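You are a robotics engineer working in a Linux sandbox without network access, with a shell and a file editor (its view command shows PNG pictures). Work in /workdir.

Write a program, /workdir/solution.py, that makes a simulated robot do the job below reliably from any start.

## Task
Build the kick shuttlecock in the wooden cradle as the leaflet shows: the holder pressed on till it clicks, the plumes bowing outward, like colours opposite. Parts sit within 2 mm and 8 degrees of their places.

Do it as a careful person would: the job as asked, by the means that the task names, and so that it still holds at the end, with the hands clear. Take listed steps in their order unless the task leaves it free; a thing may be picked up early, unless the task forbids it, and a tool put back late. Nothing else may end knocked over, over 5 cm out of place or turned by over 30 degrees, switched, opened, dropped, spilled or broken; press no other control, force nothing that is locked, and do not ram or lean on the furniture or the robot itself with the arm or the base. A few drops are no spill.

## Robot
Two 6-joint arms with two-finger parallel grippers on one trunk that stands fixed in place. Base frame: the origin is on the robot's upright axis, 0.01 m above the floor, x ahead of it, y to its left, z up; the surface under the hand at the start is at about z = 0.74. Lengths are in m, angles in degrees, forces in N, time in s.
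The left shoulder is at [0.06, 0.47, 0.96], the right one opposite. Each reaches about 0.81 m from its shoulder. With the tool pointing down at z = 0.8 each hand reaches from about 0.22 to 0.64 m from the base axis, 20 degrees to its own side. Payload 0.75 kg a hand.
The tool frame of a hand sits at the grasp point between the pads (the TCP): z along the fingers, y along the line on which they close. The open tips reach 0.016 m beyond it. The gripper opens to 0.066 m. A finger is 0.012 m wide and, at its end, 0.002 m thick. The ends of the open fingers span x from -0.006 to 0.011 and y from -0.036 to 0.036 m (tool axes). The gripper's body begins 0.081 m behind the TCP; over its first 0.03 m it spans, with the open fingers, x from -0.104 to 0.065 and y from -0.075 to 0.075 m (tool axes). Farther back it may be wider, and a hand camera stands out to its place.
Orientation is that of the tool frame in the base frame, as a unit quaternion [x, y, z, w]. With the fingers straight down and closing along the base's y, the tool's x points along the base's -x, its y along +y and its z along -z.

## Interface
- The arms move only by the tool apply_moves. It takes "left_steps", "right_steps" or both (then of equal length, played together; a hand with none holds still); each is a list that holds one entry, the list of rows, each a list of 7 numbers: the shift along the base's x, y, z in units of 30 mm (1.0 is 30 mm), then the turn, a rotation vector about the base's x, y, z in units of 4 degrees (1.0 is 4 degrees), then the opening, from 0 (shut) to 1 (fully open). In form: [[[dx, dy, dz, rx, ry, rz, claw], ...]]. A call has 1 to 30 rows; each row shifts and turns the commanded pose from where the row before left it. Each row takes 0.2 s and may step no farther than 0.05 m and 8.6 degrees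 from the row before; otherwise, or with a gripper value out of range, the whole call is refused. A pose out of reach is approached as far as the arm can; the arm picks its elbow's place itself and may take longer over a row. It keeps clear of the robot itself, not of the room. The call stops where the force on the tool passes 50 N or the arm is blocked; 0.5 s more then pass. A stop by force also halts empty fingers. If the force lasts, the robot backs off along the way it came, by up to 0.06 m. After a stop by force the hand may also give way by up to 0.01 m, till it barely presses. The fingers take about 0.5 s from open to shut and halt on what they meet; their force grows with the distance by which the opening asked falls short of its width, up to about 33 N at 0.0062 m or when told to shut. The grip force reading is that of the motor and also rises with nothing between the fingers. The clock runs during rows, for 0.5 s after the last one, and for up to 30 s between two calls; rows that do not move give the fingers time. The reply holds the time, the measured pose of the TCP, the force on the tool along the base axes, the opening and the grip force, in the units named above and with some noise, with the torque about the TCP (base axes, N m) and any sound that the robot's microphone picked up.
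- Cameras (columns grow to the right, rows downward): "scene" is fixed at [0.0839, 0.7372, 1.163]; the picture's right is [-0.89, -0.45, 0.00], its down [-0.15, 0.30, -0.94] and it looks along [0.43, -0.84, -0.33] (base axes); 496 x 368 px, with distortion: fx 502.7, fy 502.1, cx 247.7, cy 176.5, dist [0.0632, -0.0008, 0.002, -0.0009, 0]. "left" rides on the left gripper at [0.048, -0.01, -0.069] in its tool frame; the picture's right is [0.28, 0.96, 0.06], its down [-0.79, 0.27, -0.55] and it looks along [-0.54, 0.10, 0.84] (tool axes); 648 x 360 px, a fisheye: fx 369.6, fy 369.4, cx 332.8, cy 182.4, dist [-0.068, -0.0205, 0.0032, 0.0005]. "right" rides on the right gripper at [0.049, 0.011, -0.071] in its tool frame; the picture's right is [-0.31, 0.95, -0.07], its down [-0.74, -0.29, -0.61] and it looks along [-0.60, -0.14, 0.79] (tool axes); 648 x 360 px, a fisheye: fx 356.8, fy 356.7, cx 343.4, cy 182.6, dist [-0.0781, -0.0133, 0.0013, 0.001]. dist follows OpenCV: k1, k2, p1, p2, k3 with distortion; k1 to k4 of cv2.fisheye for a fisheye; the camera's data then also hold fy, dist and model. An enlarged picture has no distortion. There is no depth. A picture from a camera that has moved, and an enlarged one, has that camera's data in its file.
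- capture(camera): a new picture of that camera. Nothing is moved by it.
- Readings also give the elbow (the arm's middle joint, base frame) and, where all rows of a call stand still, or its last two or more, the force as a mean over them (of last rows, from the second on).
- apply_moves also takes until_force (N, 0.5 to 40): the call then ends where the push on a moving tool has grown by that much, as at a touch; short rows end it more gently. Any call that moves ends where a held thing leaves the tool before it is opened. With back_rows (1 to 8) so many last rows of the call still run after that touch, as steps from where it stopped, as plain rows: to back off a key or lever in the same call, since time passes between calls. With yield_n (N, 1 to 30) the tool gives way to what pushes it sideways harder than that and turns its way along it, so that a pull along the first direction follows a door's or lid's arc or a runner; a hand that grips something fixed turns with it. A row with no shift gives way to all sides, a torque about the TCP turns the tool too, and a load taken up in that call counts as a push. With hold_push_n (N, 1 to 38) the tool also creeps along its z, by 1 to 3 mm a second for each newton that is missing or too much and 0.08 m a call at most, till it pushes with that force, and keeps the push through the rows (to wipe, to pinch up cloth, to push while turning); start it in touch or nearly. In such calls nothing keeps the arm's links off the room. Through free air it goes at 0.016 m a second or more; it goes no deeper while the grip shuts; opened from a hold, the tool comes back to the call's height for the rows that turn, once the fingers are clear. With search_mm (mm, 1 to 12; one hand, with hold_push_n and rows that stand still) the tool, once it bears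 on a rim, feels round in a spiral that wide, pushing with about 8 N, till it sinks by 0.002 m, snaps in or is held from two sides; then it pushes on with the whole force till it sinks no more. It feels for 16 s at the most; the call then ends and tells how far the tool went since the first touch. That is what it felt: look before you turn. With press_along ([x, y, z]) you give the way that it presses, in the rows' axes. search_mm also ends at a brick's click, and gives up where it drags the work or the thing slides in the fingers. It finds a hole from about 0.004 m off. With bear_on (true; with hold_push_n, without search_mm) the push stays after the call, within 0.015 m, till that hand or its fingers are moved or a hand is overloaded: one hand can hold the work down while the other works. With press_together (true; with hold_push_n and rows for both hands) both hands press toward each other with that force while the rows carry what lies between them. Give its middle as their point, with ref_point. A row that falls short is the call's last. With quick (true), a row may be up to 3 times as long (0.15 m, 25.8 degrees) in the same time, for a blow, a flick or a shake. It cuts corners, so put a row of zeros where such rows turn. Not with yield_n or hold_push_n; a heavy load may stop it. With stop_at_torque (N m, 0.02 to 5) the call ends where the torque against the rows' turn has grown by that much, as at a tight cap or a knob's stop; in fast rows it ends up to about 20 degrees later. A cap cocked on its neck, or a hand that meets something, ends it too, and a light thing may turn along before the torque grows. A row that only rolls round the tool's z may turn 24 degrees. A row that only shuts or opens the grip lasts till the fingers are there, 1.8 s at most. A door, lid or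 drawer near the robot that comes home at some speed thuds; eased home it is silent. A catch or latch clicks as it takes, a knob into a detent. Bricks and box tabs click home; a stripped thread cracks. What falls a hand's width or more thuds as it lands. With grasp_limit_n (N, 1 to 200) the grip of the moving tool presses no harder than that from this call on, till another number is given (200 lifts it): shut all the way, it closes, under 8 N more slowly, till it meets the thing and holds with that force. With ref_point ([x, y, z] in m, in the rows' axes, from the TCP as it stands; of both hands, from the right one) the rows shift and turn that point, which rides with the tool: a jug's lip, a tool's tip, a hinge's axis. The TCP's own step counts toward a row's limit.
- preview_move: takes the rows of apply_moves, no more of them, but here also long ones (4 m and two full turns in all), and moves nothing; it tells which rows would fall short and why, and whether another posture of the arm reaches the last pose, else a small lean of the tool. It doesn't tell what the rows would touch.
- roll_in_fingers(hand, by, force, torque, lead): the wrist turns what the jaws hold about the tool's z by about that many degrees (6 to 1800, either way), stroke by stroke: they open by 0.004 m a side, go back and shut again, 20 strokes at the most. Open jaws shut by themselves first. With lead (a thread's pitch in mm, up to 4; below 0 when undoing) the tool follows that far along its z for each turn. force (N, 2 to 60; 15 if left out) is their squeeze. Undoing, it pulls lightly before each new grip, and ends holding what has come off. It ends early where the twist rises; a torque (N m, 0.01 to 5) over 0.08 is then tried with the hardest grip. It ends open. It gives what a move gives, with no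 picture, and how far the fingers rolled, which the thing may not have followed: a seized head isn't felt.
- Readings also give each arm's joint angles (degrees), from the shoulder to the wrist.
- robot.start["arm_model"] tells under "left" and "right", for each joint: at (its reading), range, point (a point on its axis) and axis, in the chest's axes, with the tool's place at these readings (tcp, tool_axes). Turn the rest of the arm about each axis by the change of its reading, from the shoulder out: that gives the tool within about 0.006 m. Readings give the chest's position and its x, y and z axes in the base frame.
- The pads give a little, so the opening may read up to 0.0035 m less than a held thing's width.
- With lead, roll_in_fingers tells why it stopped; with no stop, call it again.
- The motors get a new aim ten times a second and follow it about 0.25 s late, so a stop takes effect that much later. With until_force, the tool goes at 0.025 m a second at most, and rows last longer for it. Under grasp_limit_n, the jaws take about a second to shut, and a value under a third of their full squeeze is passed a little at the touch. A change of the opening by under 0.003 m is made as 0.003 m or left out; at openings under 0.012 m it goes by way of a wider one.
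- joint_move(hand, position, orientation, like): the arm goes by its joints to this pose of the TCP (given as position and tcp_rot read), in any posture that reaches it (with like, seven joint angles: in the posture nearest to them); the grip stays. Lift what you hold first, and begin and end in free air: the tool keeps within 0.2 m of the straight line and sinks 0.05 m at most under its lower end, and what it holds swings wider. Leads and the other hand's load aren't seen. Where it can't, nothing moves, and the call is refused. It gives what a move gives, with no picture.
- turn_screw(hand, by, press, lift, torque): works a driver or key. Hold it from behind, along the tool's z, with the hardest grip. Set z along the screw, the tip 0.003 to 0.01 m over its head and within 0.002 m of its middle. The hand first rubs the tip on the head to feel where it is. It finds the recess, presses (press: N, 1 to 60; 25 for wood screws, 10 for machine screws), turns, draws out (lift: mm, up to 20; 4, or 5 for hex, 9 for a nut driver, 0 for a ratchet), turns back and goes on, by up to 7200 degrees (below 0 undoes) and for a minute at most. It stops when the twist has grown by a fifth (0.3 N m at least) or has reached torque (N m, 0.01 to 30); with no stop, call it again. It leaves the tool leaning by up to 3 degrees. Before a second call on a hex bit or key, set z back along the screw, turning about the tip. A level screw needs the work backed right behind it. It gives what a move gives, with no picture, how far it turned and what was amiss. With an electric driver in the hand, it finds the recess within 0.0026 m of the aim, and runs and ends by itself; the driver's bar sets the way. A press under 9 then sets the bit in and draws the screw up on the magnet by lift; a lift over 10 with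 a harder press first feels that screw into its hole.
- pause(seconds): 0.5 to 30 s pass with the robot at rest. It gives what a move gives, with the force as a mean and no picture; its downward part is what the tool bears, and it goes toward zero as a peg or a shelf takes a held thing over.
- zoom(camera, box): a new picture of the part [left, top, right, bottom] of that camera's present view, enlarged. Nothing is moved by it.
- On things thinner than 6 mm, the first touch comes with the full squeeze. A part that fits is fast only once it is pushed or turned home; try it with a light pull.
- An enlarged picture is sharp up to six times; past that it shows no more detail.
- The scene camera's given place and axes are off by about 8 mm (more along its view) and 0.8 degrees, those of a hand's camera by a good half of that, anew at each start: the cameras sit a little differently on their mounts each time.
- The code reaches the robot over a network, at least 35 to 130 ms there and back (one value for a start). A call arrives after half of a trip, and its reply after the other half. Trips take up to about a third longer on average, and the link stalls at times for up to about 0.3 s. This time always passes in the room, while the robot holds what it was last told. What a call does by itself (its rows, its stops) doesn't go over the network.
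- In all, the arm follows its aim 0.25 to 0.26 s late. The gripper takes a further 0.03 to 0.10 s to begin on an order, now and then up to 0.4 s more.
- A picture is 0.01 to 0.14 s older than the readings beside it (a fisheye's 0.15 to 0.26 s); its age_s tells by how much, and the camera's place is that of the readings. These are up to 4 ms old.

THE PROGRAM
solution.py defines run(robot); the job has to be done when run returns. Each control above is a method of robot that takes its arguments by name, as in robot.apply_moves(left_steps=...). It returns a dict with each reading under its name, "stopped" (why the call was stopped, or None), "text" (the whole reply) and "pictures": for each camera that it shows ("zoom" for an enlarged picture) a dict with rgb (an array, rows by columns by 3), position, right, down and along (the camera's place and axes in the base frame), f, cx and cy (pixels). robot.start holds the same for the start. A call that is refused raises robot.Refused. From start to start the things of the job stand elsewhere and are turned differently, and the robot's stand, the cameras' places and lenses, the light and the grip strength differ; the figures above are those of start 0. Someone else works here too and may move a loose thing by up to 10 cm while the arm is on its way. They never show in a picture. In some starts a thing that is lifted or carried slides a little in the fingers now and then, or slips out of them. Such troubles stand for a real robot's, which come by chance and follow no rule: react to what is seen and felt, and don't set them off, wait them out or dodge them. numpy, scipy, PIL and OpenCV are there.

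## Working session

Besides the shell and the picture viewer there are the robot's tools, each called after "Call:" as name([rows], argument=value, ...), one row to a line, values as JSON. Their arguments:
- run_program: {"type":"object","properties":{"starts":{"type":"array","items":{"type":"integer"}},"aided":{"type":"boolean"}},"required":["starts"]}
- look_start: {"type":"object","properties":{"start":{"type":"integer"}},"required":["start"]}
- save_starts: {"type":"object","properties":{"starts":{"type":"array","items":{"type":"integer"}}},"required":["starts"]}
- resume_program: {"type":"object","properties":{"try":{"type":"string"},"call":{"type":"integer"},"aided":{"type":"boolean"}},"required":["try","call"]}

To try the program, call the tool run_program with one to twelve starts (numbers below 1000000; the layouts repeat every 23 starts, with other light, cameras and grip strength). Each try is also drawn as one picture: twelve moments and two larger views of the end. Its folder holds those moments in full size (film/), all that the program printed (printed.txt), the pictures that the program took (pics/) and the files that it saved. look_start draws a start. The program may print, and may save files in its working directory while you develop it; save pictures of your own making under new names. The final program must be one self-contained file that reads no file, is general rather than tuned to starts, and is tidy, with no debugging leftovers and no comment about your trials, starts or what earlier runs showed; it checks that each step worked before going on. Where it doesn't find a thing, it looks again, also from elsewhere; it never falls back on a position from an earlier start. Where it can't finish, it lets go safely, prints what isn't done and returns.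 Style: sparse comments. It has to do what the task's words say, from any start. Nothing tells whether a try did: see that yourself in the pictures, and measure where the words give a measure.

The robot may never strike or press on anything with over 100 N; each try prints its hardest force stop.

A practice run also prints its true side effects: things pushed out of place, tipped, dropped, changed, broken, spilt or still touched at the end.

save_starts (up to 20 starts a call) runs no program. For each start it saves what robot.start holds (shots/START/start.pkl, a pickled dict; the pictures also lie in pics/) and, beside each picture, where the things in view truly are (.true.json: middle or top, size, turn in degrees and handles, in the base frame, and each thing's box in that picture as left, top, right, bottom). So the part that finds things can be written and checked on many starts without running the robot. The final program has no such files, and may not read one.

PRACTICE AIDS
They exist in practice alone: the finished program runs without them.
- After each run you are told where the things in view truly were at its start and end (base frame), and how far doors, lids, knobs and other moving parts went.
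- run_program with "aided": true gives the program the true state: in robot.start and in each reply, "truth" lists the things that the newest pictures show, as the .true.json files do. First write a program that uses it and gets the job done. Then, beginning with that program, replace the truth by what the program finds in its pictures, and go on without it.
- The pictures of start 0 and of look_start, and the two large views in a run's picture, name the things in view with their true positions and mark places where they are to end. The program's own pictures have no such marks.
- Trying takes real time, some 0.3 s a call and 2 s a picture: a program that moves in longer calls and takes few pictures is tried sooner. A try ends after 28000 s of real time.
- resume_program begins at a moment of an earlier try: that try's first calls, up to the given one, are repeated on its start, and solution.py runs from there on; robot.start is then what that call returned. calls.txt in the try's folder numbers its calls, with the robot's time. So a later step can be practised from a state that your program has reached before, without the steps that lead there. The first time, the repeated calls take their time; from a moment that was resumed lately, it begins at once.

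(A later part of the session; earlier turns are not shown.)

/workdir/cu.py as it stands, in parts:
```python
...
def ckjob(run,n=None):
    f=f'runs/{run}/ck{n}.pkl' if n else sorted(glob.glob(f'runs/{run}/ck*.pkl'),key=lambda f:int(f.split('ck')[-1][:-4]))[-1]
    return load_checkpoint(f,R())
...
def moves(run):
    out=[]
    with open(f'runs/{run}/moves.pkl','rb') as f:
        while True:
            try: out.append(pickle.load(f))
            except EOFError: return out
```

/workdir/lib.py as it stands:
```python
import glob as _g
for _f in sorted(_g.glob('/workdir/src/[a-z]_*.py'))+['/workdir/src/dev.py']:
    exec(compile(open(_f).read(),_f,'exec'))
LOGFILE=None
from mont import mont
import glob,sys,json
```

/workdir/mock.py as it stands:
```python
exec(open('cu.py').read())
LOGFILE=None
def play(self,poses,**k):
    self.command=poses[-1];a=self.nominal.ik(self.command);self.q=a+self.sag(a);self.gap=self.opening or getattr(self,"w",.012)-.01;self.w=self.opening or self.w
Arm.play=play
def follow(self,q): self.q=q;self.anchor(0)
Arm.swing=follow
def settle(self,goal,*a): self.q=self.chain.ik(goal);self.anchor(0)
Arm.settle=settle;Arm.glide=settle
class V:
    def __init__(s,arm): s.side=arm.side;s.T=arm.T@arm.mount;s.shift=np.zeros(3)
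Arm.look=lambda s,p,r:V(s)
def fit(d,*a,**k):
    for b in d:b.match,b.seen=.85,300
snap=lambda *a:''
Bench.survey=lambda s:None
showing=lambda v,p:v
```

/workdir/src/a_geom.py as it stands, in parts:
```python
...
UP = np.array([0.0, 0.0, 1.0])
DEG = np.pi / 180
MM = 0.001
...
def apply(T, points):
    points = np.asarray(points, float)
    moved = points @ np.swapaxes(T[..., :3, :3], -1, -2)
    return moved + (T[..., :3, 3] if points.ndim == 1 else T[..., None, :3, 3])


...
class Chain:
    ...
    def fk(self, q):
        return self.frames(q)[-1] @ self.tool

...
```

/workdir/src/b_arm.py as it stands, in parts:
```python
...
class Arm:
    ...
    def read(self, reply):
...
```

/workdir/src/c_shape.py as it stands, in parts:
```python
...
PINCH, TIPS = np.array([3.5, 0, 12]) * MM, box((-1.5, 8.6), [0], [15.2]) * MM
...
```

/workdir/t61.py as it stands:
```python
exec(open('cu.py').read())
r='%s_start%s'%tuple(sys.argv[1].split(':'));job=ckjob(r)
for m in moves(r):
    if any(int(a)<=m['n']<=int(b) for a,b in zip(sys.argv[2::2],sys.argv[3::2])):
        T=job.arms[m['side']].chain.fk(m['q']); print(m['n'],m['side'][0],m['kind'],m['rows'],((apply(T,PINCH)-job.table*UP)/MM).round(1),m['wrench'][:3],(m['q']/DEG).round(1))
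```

View /tmp/m.png

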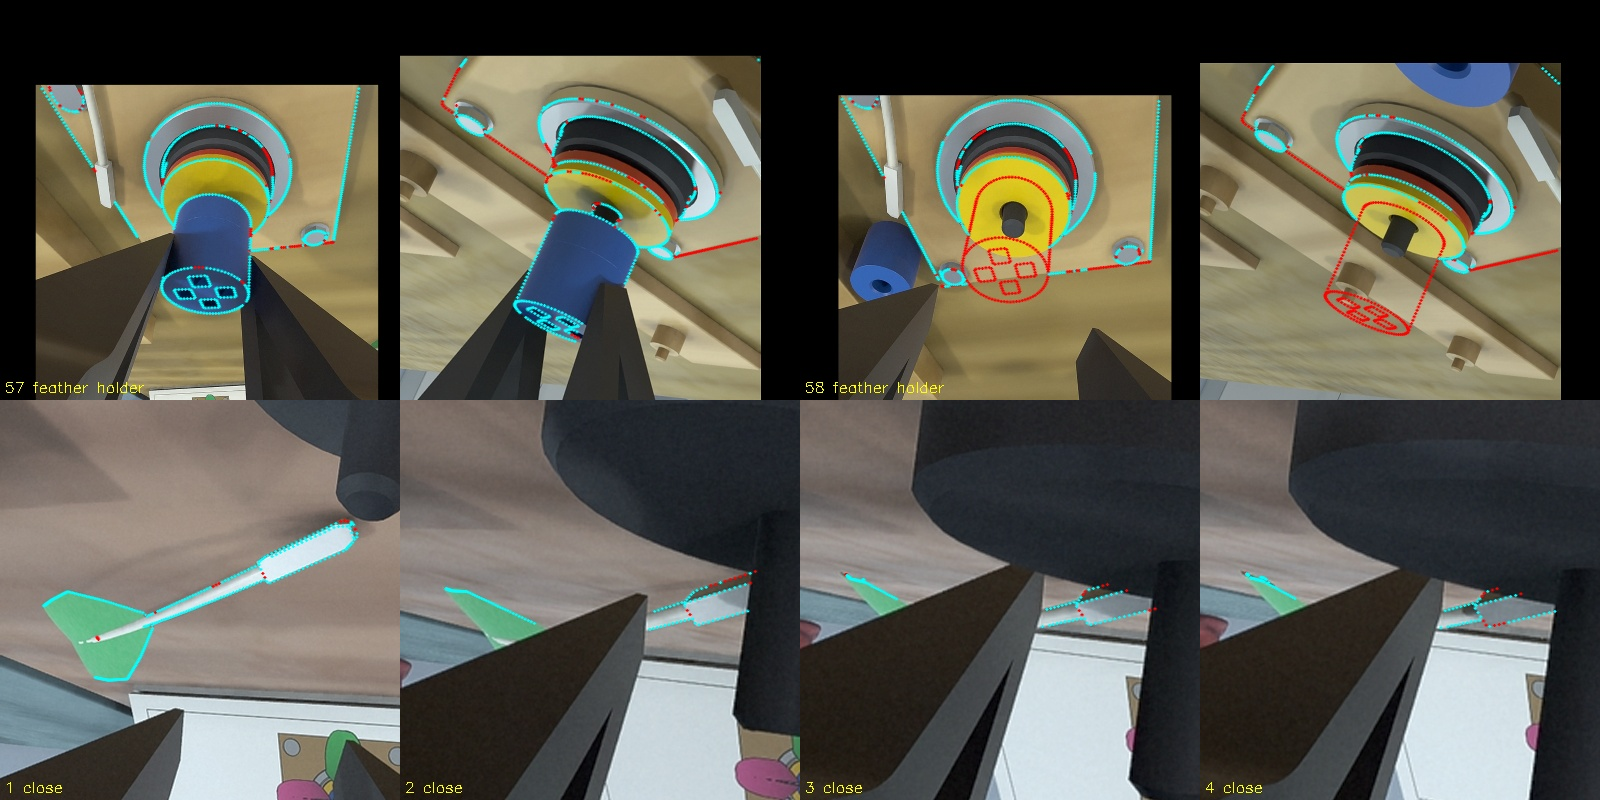

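```bash
cd /workdir && OMP_NUM_THREADS=1 python t61.py 047:28 255 272; grep -E "pick green|hemmed" runs/045_start49/log.txt runs/039_start3/log.txt| cut -c1-180;  grep -A8 "pick green" runs/045_start49/log.txt | grep hold | cut -c1-150; OMP_NUM_THREADS=1 python t67.py 045:49 047:49 041:26 | cut -c1-200; grep -h "pick.*plume" runs/0{37,39,41,45}*/log.txt | awk '$7!="0.013"' | cut -c1-150
```

```text
255 l glide 5 [ 282.  -101.9   26.6] [-2.2  8.   1.4] [67.7 50.8 64.3  3.7 42.9 -3.1]
256 l creep 2 [ 284.8 -101.5   24.9] [-0.7  0.1  1. ] [67.3 50.8 64.8  4.2 42.  -4.1]
257 l creep 2 [284.  -99.9  23.7] [-1.3  4.4  2. ] [67.4 50.8 64.8  3.9 42.4 -3.7]
258 l creep 2 [283.4 -99.8  22.5] [-2.9  6.6  1.1] [67.5 51.  64.8  3.8 42.3 -3.6]
259 l creep 2 [ 282.3 -101.8   23.5] [-3.4  8.5  2.4] [67.7 51.4 63.7  3.6 43.4 -3.2]
261 l creep 2 [ 282.  -102.5   18.5] [-2.9  5.1  2. ] [67.7 51.9 63.7  3.8 42.7 -3.4]
262 l creep 2 [ 282.7 -103.9   19.6] [-5.   8.7  2.3] [67.7 52.2 62.8  3.8 43.5 -3.5]
263 l creep 2 [ 283.  -104.4   19.8] [ 1.  -4.9 -0.5] [67.7 52.2 62.8  3.8 43.3 -3.5]
264 l creep 2 [ 283.  -104.4   19.8] [ 1.7 -5.   0.9] [67.7 52.2 62.8  3.8 43.3 -3.5]
265 l creep 2 [ 284.  -102.4   17.4] [ 1.4 -4.8  0.1] [67.5 52.2 63.3  3.9 43.  -3.7]
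267 l grip 3 [ 284.5 -102.6   17.4] [ 1.7 -7.1  1.8] [67.4 52.2 63.3  4.  42.8 -3.9]
268 l glide 11 [ 283.6 -100.4   45.4] [-0.3  0.1 -3.7] [67.4 49.4 63.   4.2 46.5 -4.1]
270 l swing 5 [308.8 -82.5 102.8] [ 3.5 -7.  -3.2] [64.1 43.3 63.   5.6 52.6 -7.5]
271 l swing 11 [467.   56.3  81.2] [ 5.9 -6.8 -2.1] [46.5 40.2 73.1 -4.5 46.5 14.7]
runs/045_start49/log.txt:[386]   hemmed green plume 17.175 17.175
runs/045_start49/log.txt:[387] pick green plume left 13.675 0.028 [-0.   0.  11.2] [ 0.55 -0.53 -0.64] [ 35.56  68.63  43.36  21.89  18.96 -26.8 ]
runs/045_start49/log.txt:[548]   hemmed green plume 5.534 5.534
runs/045_start49/log.txt:[550] pick green plume left 2.034 0.013 [ 1.83  0.   44.81] [ 0.53 -0.11 -0.84] [ 50.95  51.73  67.85 -31.42  38.43  29.15]
runs/045_start49/log.txt:[1572] pick green plume left 4.442 0.013 [ 0.23  0.   29.53] [ 0.03 -0.12 -0.99] [42.33 34.03 98.12  6.61 41.7  71.41]
runs/045_start49/log.txt:[1750] pick green plume left 3.441 0.013 [ 0.23  0.   29.53] [-0.11 -0.57 -0.81] [ 22.31  27.83 121.96  62.78  40.07  48.63]
runs/039_start3/log.txt:[1120] pick green plume left 11.264 0.013 [ 0.    0.   11.21] [ 0.65 -0.04 -0.76] [  54.84   46.49   83.11  -55.86   36.51 -139.25]
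runs/039_start3/log.txt:[1272] pick green plume left 12.257 0.013 [ 0.    0.   11.21] [ 0.65 -0.05 -0.76] [ 54.86  47.06  81.33 -54.72  36.85  39.7 ]
runs/039_start3/log.txt:[1398] pick green plume left 10.296 0.013 [ 0.    0.   11.21] [ 0.65 -0.07 -0.76] [  55.26   45.92   84.05  -57.2    34.87 -140.68]
runs/039_start3/log.txt:[1551] pick green plume right 15.817 0.013 [ 3.19  0.   53.  ] [ 0.55  0.49 -0.68] [35.13 69.03 39.86 11.88 27.04 98.48]
runs/039_start3/log.txt:[2059] pick green plume left 0.67 0.013 [ 1.83  0.   44.84] [-0.16 -0.91 -0.38] [21.1  51.62 74.49 78.73 67.9  73.45]
runs/039_start3/log.txt:[2199] pick green plume left 0.34 0.013 [ 1.83  0.   44.84] [ 0.04 -0.89 -0.46] [23.79 40.66 93.31 86.65 52.39 38.39]
runs/039_start3/log.txt:[3204] pick green plume left 5.376 0.013 [ 37.72   0.   122.3 ] [ 0.25 -0.33 -0.91] [  8.64  18.31 134.72  63.25  18.85  43.27]
runs/039_start3/log.txt:[3330] pick green plume left 2.992 0.013 [ 27.42   0.   109.05] [ 0.68 -0.38 -0.63] [  52.49   28.64  135.56 -147.61   35.97 -156.94]
runs/039_start3/log.txt:[3410] pick green plume left 1.515 0.013 [ 1.83  0.   44.84] [ 0.6   0.2  -0.77] [ 53.89  37.48 104.02 -60.42  43.24 -60.87]
[418]   hold 3.0 [-1.2  -0.13 -0.44  0.59  0.33 -0.68] pinch [-3.19  0.01 13.97]
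[422]   hold 3.0 [-1.77 -0.01  0.71 -0.34 -0.05 -0.07] pinch [-3.8  -0.03 12.92]
[578]   hold 1.9 [-0.82  0.57 -2.17 -1.65  1.96  2.  ] pinch [ 1.99  0.33 44.99]
[586]   hold 1.9 [-0.85  0.6  -2.06 -0.87  2.1   1.63] pinch [ 2.01  0.45 44.92]
[1598]   hold 1.8 [ 0.18  0.16  0.74 -0.66 -2.12  0.22] pinch [ 0.24 -0.51 29.14]
[1607]   hold 1.8 [ 0.44  0.06 -0.25  0.68  0.45  0.44] pinch [ 0.33 -0.26 29.22]
[1769]   hold 2.6 [ 0.1   0.19 -0.01 -0.24 -0.13 -0.11] pinch [ 0.65  0.17 29.95]
045:49 green plume table 0.7603692729431206 [[649.0, 34.0, 3.0], [649.0, 23.0, 5.0], [649.0, 5.0, 10.0], [649.0, -10.0, 12.0], [650.0, -18.0, 13.0], [654.0, -37.0, 14.0], [660.0, -62.0, 12.0], [666.0,
13.7 left -45 11 raise 0.8 first 6.6 strain 4.5 clear -0.5 [ 0.55 -0.53 -0.64] [0.7  0.71 0.01] [ 36.  69.  43.  22.  19. -27.]
19.6 left -30 11 raise 4.3 first 4.1 strain 4.7 clear -2.9 [ 0.61 -0.48 -0.64] [0.76 0.57 0.3 ] [ 37.  68.  45.   4.  17. -27.]
25.8 left -45 11 raise 3.3 first 6.0 strain 5.0 clear -6.0 [ 0.67 -0.42 -0.62] [0.63 0.76 0.17] [ 39.  68.  46. -19.  15.  10.]
047:49 green plume table 0.7602970919329314 [[649.0, 33.0, 3.0], [649.0, 22.0, 5.0], [648.0, 5.0, 10.0], [649.0, -11.0, 12.0], [650.0, -19.0, 13.0], [653.0, -38.0, 14.0], [660.0, -62.0, 13.0], [666.0,
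13.7 left -45 11 raise 0.8 first 6.6 strain 4.6 clear -0.5 [ 0.55 -0.54 -0.64] [0.7  0.71 0.01] [ 36.  69.  43.  22.  19. -27.]
19.8 left -30 11 raise 4.2 first 4.1 strain 4.8 clear -2.9 [ 0.61 -0.48 -0.64] [0.76 0.57 0.3 ] [ 37.  68.  45.   4.  16. -27.]
23.7 left -45 11 raise 3.3 first 6.0 strain 5.1 clear -5.4 [ 0.67 -0.42 -0.62] [0.63 0.76 0.17] [ 39.  68.  46. -20.  15.  11.]
041:26 green plume table 0.7606929627854646 [[645.0, 33.0, 3.0], [644.0, 22.0, 5.0], [643.0, 4.0, 8.0], [644.0, -11.0, 10.0], [644.0, -19.0, 11.0], [648.0, -38.0, 12.0], [655.0, -63.0, 12.0], [661.0, 
15.7 left -45 11 raise 2.2 first 7.4 strain 4.0 clear -2.2 [ 0.56 -0.52 -0.64] [0.73 0.68 0.08] [ 36.  68.  45.  18.  18. -28.]
22.2 left -30 11 raise 5.1 first 4.6 strain 4.6 clear -2.5 [ 0.6  -0.4  -0.69] [0.77 0.52 0.37] [ 39.  69.  40.  -7.  25. -21.]
22.5 left -45 11 raise 4.5 first 6.5 strain 4.4 clear -4.6 [ 0.65 -0.36 -0.67] [0.65 0.72 0.25] [ 40.  69.  41. -19.  24.   5.]
29.2 left -15 29 raise 1.9 first 2.6 strain 6.0 clear -7.2 [ 0.55 -0.6  -0.58] [0.83 0.31 0.47] [ 36.  69.  44.  36.  15. -76.]
[1567] pick green plume left 11.391 0.018 [ 2.51  0.   50.1 ] [ 0.67 -0.2  -0.71] [ 32.13  68.18  41.45 -20.44  27.72   6.82]
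[1284] pick green plume right 14.139 0.028 [ 3.18  0.   52.91] [ 0.27  0.5  -0.83] [ 35.67  59.36  54.26  22.13  39.85 -46.24]
[1276] pick green plume left 12.637 0.023 [ 0.22  0.   27.95] [-0.02 -0.74 -0.67] [ 29.33  56.42  67.55  61.8   48.74 -82.46]
[386] pick green plume left 12.852 0.023 [ 0.   0.  11.2] [ 0.6  -0.4  -0.69] [ 38.82  69.35  39.72  -7.17  24.84 -21.08]
[1044] pick green plume left 12.384 0.018 [ 0.  -0.  11.2] [ 0.57 -0.47 -0.67] [ 37.33  68.46  42.72   6.28  20.49 -47.17]
[1217] pick green plume left 14.83 0.028 [-0.   0.  11.2] [ 0.58 -0.52 -0.63] [ 36.2   68.67  43.49  15.75  17.54 -25.84]
[387] pick green plume left 13.675 0.028 [-0.   0.  11.2] [ 0.55 -0.53 -0.64] [ 35.56  68.63  43.36  21.89  18.96 -26.8 ]
```

```bash
cd /workdir && cat > t73.py <<'EOF'
exec(open('cu.py').read())
for r in sorted(glob.glob('runs/04[1-7]*')+glob.glob('runs/039*')):
    r=r[5:]
    try: M=moves(r);job=ckjob(r)
    except Exception: continue
    M=[m for m in M if m['q'][1]>67.5*DEG]
    for m in M[:14]:
        T=job.arms[m['side']].chain.fk(m['q'])
        print(r,m['n'],m['side'][0],m['kind'],((apply(T,PINCH)-job.table*UP)/MM).round(1),'Fz',m['wrench'][2],'q',(m['q']/DEG)[[1,2,4]].round(1),'aim',(m['aim']/DEG)[[1,2,4]].round(1),'lead',((m['aim']+m['sag']-m['q'])/DEG)[[1,2,4]].round(1),'band',(m['band']/DEG)[:,1].round(1))
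EOF
OMP_NUM_THREADS=1 python t73.py | grep -E "start49|044" | sed -E 's/ +/ /g'; grep -n "CHECKPOINT.*held feather" runs/047_start28/log.txt | head -1; OMP_NUM_THREADS=1 python t61.py 047:28 284 300
```

```text
044_start26 798 r creep [647.4 -19.2 12.2] Fz 4.6 q [68.9 40.7 26.3] aim [68.5 39.5 26.3] lead [ 1.1 -0.7 0.3] band [-0.8 1.1]
044_start26 799 r creep [648. -18.7 11.7] Fz 3.0 q [69.2 40.3 26.3] aim [68.6 39.4 26.3] lead [ 0.9 -0.4 0.3] band [-0.8 1.1]
044_start26 800 r creep [647.7 -19.2 11.5] Fz 2.9 q [69.2 40.2 26.7] aim [68.1 39.4 26.7] lead [ 0.5 -0.3 0.3] band [-0.9 1. ]
044_start26 801 r creep [647. -19.4 11.2] Fz 0.0 q [69.2 40. 27.2] aim [67.7 39.5 27. ] lead [ 0.1 -0. 0.1] band [-0.9 0.9]
044_start26 803 r grip [646.2 -17.2 13.6] Fz 1.7 q [69.2 39.5 27.8] aim [67.7 39.5 26.9] lead [ 0.1 0.5 -0.5] band [-1. 0.9]
045_start49 63 l creep [649.1 22.6 7.3] Fz 2.9 q [68.3 43.7 18.6] aim [67.7 42.7 18.5] lead [ 0.9 -0.6 0.3] band [-0.9 0.7]
045_start49 64 l creep [649.5 22.2 7.3] Fz 4.5 q [68.5 43.4 18.7] aim [67.7 42.8 18.5] lead [ 0.8 -0.1 0.1] band [-0.8 0.8]
045_start49 65 l creep [649.3 22.3 7.3] Fz 2.3 q [68.5 43.3 19. ] aim [67.2 42.9 18.8] lead [0.3 0.1 0.1] band [-0.8 0.8]
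045_start49 66 l creep [649.3 22.3 7.3] Fz 1.5 q [68.5 43.3 19. ] aim [67.1 42.8 19. ] lead [0.1 0. 0.3] band [-0.8 0.8]
045_start49 67 l creep [649.3 22.3 7.3] Fz 0.6 q [68.5 43.3 19. ] aim [67.1 42.7 19.1] lead [ 0.1 -0.1 0.4] band [-0.8 0.8]
045_start49 69 l creep [649.3 22.3 7.3] Fz 0.4 q [68.5 43.3 19. ] aim [67.1 42.5 19.2] lead [ 0.2 -0.3 0.5] band [-0.7 0.9]
045_start49 70 l creep [649.3 22.3 7.3] Fz 0.4 q [68.5 43.3 19. ] aim [67.1 42.5 19.3] lead [ 0.1 -0.3 0.6] band [-0.6 0.9]
045_start49 71 l creep [648.8 22.4 7.3] Fz 1.4 q [68.5 43.1 19.5] aim [67.2 42.3 19.3] lead [ 0.3 -0.3 0.1] band [-0.6 1. ]
045_start49 72 l creep [649.7 22.2 7.4] Fz 4.7 q [68.7 42.8 19.4] aim [68.1 42. 18.8] lead [ 0.9 -0.4 -0.3] band [-0.8 0.8]
045_start49 73 l creep [649.3 22.3 7.4] Fz -0.4 q [68.7 42.6 19.8] aim [67. 42.3 19.5] lead [-0.1 0.1 0. ] band [-0.8 0.9]
045_start49 74 l grip [649.2 20.6 10.1] Fz -0.7 q [68.6 42.6 19.8] aim [67. 42.3 19.6] lead [0. 0.1 0.1] band [-0.8 0.9]
047_start49 63 l creep [648.9 22. 7.5] Fz 4.4 q [68.4 43.9 17.9] aim [67.9 42.7 18. ] lead [ 1.1 -0.8 0.4] band [-0.8 0.8]
047_start49 64 l creep [648.8 21.8 7.5] Fz 3.5 q [68.4 43.9 18. ] aim [67.7 43.1 17.8] lead [ 0.9 -0.4 0.1] band [-0.7 0.9]
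047_start49 65 l creep [649.3 21.4 7.5] Fz 5.4 q [68.6 43.6 18. ] aim [67.9 42.8 17.9] lead [ 0.9 -0.3 0.2] band [-0.7 0.9]
047_start49 66 l creep [649.3 21.5 7.6] Fz 2.8 q [68.6 43.5 18.2] aim [67.3 43. 18.3] lead [ 0.3 -0. 0.4] band [-0.8 0.9]
047_start49 67 l creep [649.3 21.6 7.5] Fz 0.8 q [68.6 43.5 18.2] aim [67.2 42.9 18.5] lead [ 0.2 -0.1 0.6] band [-0.8 0.9]
047_start49 69 l creep [649.2 21.8 7.6] Fz 0.9 q [68.6 43.3 18.6] aim [67.1 42.8 18.5] lead [ 0.1 -0. 0.3] band [-0.7 1. ]
047_start49 70 l creep [649.2 21.8 7.5] Fz -1.0 q [68.6 43.3 18.5] aim [66.7 42.9 18.8] lead [-0.3 0.1 0.5] band [-0.9 0.8]
047_start49 71 l creep [649.2 21.8 7.5] Fz -1.6 q [68.6 43.3 18.5] aim [66.8 42.8 18.9] lead [-0.2 -0.1 0.6] band [-0.8 0.9]
047_start49 72 l creep [648.8 22. 7.5] Fz 0.9 q [68.6 43.2 19. ] aim [66.9 42.6 18.9] lead [-0.1 -0.1 0.2] band [-0.8 1. ]
047_start49 73 l creep [648.8 22. 7.5] Fz -1.8 q [68.6 43.2 19. ] aim [66.7 42.9 18.8] lead [-0.3 0.2 0.1] band [-0.9 0.9]
047_start49 74 l grip [647.4 20.9 7.7] Fz -0.3 q [68.5 43.1 19.3] aim [66.7 42.9 18.8] lead [-0.3 0.2 -0.3] band [-0.9 0.9]
125:[712] CHECKPOINT 269 held feather holder
284 l creep 2 [466.4  55.5  60.9] [1.  0.  2.2] [46.6 41.9 74.3 -5.  43.4 15.3]
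285 l creep 2 [466.4  55.5  60.9] [ 1.6 -0.9  2.2] [46.6 41.9 74.3 -5.  43.4 15.3]
286 l creep 2 [466.2  56.   57.9] [0.4 1.2 1.1] [46.6 42.2 74.3 -5.  43.3 15.3]
287 l creep 2 [466.2  56.1  58.4] [-5.   6.5  0.2] [46.6 42.4 73.6 -5.  44.3 15.3]
288 l creep 2 [466.2  56.1  58.4] [-4.8  5.9  0.5] [46.6 42.5 73.5 -5.  44.4 15.3]
289 l creep 2 [466.8  55.3  59.5] [-5.7  6.8  0.3] [46.6 42.5 73.2 -5.  44.6 15.3]
292 l creep 2 [466.1  56.7  58.9] [-2.5  2.  -1. ] [46.6 42.5 73.2 -5.  45.  15.3]
293 l creep 2 [466.   56.7  58.9] [-2.1  3.1  0.3] [46.6 42.5 73.2 -5.  45.  15.3]
294 l creep 2 [466.1  56.5  59. ] [-2.7  3.5  0.7] [46.6 42.5 73.2 -5.  45.  15.3]
295 l creep 2 [466.1  56.5  59. ] [-2.5  3.7  0.1] [46.6 42.5 73.2 -5.  45.  15.3]
296 l creep 2 [466.1  56.5  59. ] [ 2.1 -1.4 -0.3] [46.6 42.5 73.2 -5.  45.  15.3]
297 l creep 2 [466.1  56.5  59. ] [-1.4  1.  -0.5] [46.6 42.5 73.2 -5.  45.  15.3]
300 l creep 2 [466.9  55.6  54.9] [ 2.3 -2.3  4.3] [46.6 42.6 74.2 -5.  42.9 15.3]
```

```bash
cd /workdir && ls && wc -l src/* && cat build.sh && diff old/src_045/h_job.py src/h_job.py
```

```text
__pycache__
build.sh
cu.py
ed.py
exp
lib.py
mock.py
mont.py
offs.py
old
pics
plot.py
resume.txt
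row.py
runs
shapefit.py
shots
solution.py
src
start0
sv
t12.py
t14.py
t15.py
t16.py
t17.py
t18.py
t19.py
t20.py
t21.py
t22.py
t23.py
t24.py
t25.py
t26.py
t27.py
t28.py
t29.py
t30.py
t31.py
t32.py
t33.py
t34.py
t35.py
t36.py
t37.py
t38.py
t39.py
t40.py
t41.py
t42.py
t43.py
t44.py
t45.py
t46.py
t47.py
t48.py
t49.py
t50.py
t51.py
t52.py
t53.py
t54.py
t55.py
t56.py
t57.py
t58.py
t59.py
t6.py
t60.py
t61.py
t62.py
t63.py
t64.py
t65.py
t66.py
t67.py
t68.py
t69.py
t70.py
t71.py
t72.py
t73.py
tr.py
v
   171 src/a_geom.py
   372 src/b_arm.py
   117 src/c_shape.py
   190 src/d_fit.py
   118 src/dev.py
   274 src/e_find.py
    85 src/f_room.py
   188 src/g_plan.py
   614 src/h_job.py
  2129 total
#!/bin/bash
# ./build.sh [exp.py]  dev build;  ./build.sh final
if [ "$1" = final ]; then cat src/[a-z]_*.py | grep -v '# dev$' | sed -E 's/^  (.*)  # dedent$/\1/' > solution.py; else cat src/[a-z]_*.py src/dev.py $@ > solution.py; fi
python -m py_compile solution.py
234,235c234,235
<     def close_on(self, arm, part, grasp):
<         """From a little way off, brings the open fingers round a part by sight and shuts them."""
---
>     def approach(self, arm, part, grasp):
>         """From a little way off, brings the tool by sight to this pose in a part's frame; gives the part's pose."""
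246a247,250
>         return body.T
> 
>     def close_on(self, arm, part, grasp):
>         T = self.approach(arm, part, grasp)
248c252
<         part.T, part.hand = inv(arm.T) @ body.T, arm.side
---
>         part.T, part.hand = inv(arm.T) @ T, arm.side
468,469c472,473
<         """Lets go of a part and draws back; the holder is first pressed till it clicks, the foot if it lies on the ring."""
<         arm, point, pinch = self.arms[part.hand], part.T[:3, 3], part.pivot
---
>         """Lets go of a part and draws back; the holder is pressed till it clicks, the foot if it lies on the ring."""
>         arm, pinch = self.arms[part.hand], part.pivot
471c475
<         def height():
---
>         def offset():
473c477
<             return self.measure(part, base, seat, 3 * MM)[0][2]
---
>             return self.measure(part, base, seat, 3 * MM)[0]
475,476c479,483
<         def press(force):
<             arm.press(point, force, (apply(base.T @ seat, pinch) - apply(arm.T, PINCH)) * [1, 1, 0.6])
---
>         def press(force, point, spot):
>             """Presses with a point of the tool on a spot of the part; tells whether the tool has slid off that."""
>             goal = apply(base.T @ seat, spot)
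>             arm.press(point, force, (goal - apply(arm.T, point)) * [1, 1, 0.6])
>             return apply(arm.T, point)[2] < goal[2] - 3 * MM
479,482c486,487
<         for force in (16, 24, 32, 40) if part is self.holder else ():
<             press(force)
<             if self.clicked:
<                 break
---
>         if part is self.holder:
>             press(11, PINCH, pinch)
485c490
<             if height() < 1.2 * MM:
---
>             if offset()[2] < 1.2 * MM:
488c493
<             press(force)
---
>             press(force, PINCH, pinch)
491c496,504
<         height()
---
>         on_pin = np.all(abs(offset()) < doubt((2, 2, 7), 5)[:6])
>         if part is self.holder and on_pin and not self.clicked:
>             tip = min(TIPS, key=lambda point: arm.T[2, :3] @ point)
>             above = pose(arm.T[:3, :3], apply(part.T, part.top) + 1.5 * MM * UP) @ pose(p=-tip)
>             arm.grip(0)
>             self.approach(arm, part, inv(part.T) @ above)
>             any(press(force, tip, part.top) or self.clicked for force in (12, 22, 30, 38))
>             arm.glide(backed(arm.T, 0.03))
>             offset()
540a554,555
>         for arm in self.arms.values():
>             arm.failures.clear()
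```

```bash
cd /workdir; for f in a_geom b_arm c_shape d_fit e_find f_room g_plan; do echo == $f; diff old/src_045/$f.py src/$f.py; done
```

```text
== a_geom
== b_arm
== c_shape
109c109
< PINCH = np.array([3.5, 0, 12]) * MM
---
> PINCH, TIPS = np.array([3.5, 0, 12]) * MM, box((-1.5, 8.6), [0], [15.2]) * MM
== d_fit
== e_find
212a213,216
>     @property
>     def top(self):
>         return 2 * self.shape.middle * self.scale
> 
== f_room
== g_plan
171,172c171,172
<         for G, opening in ((first, self.opening), (held, part.opening)):
<             able[able] = hand_clearance(G[able], hand_shape(opening - 4 * MM), skin) > 0
---
>         for G in (held, *(backed(first, back * MM) for back in (0, 12, 24, 32))):
>             able[able] = hand_clearance(G[able], hand_shape((part if G is held else self).opening - 4 * MM), skin) > 0
```

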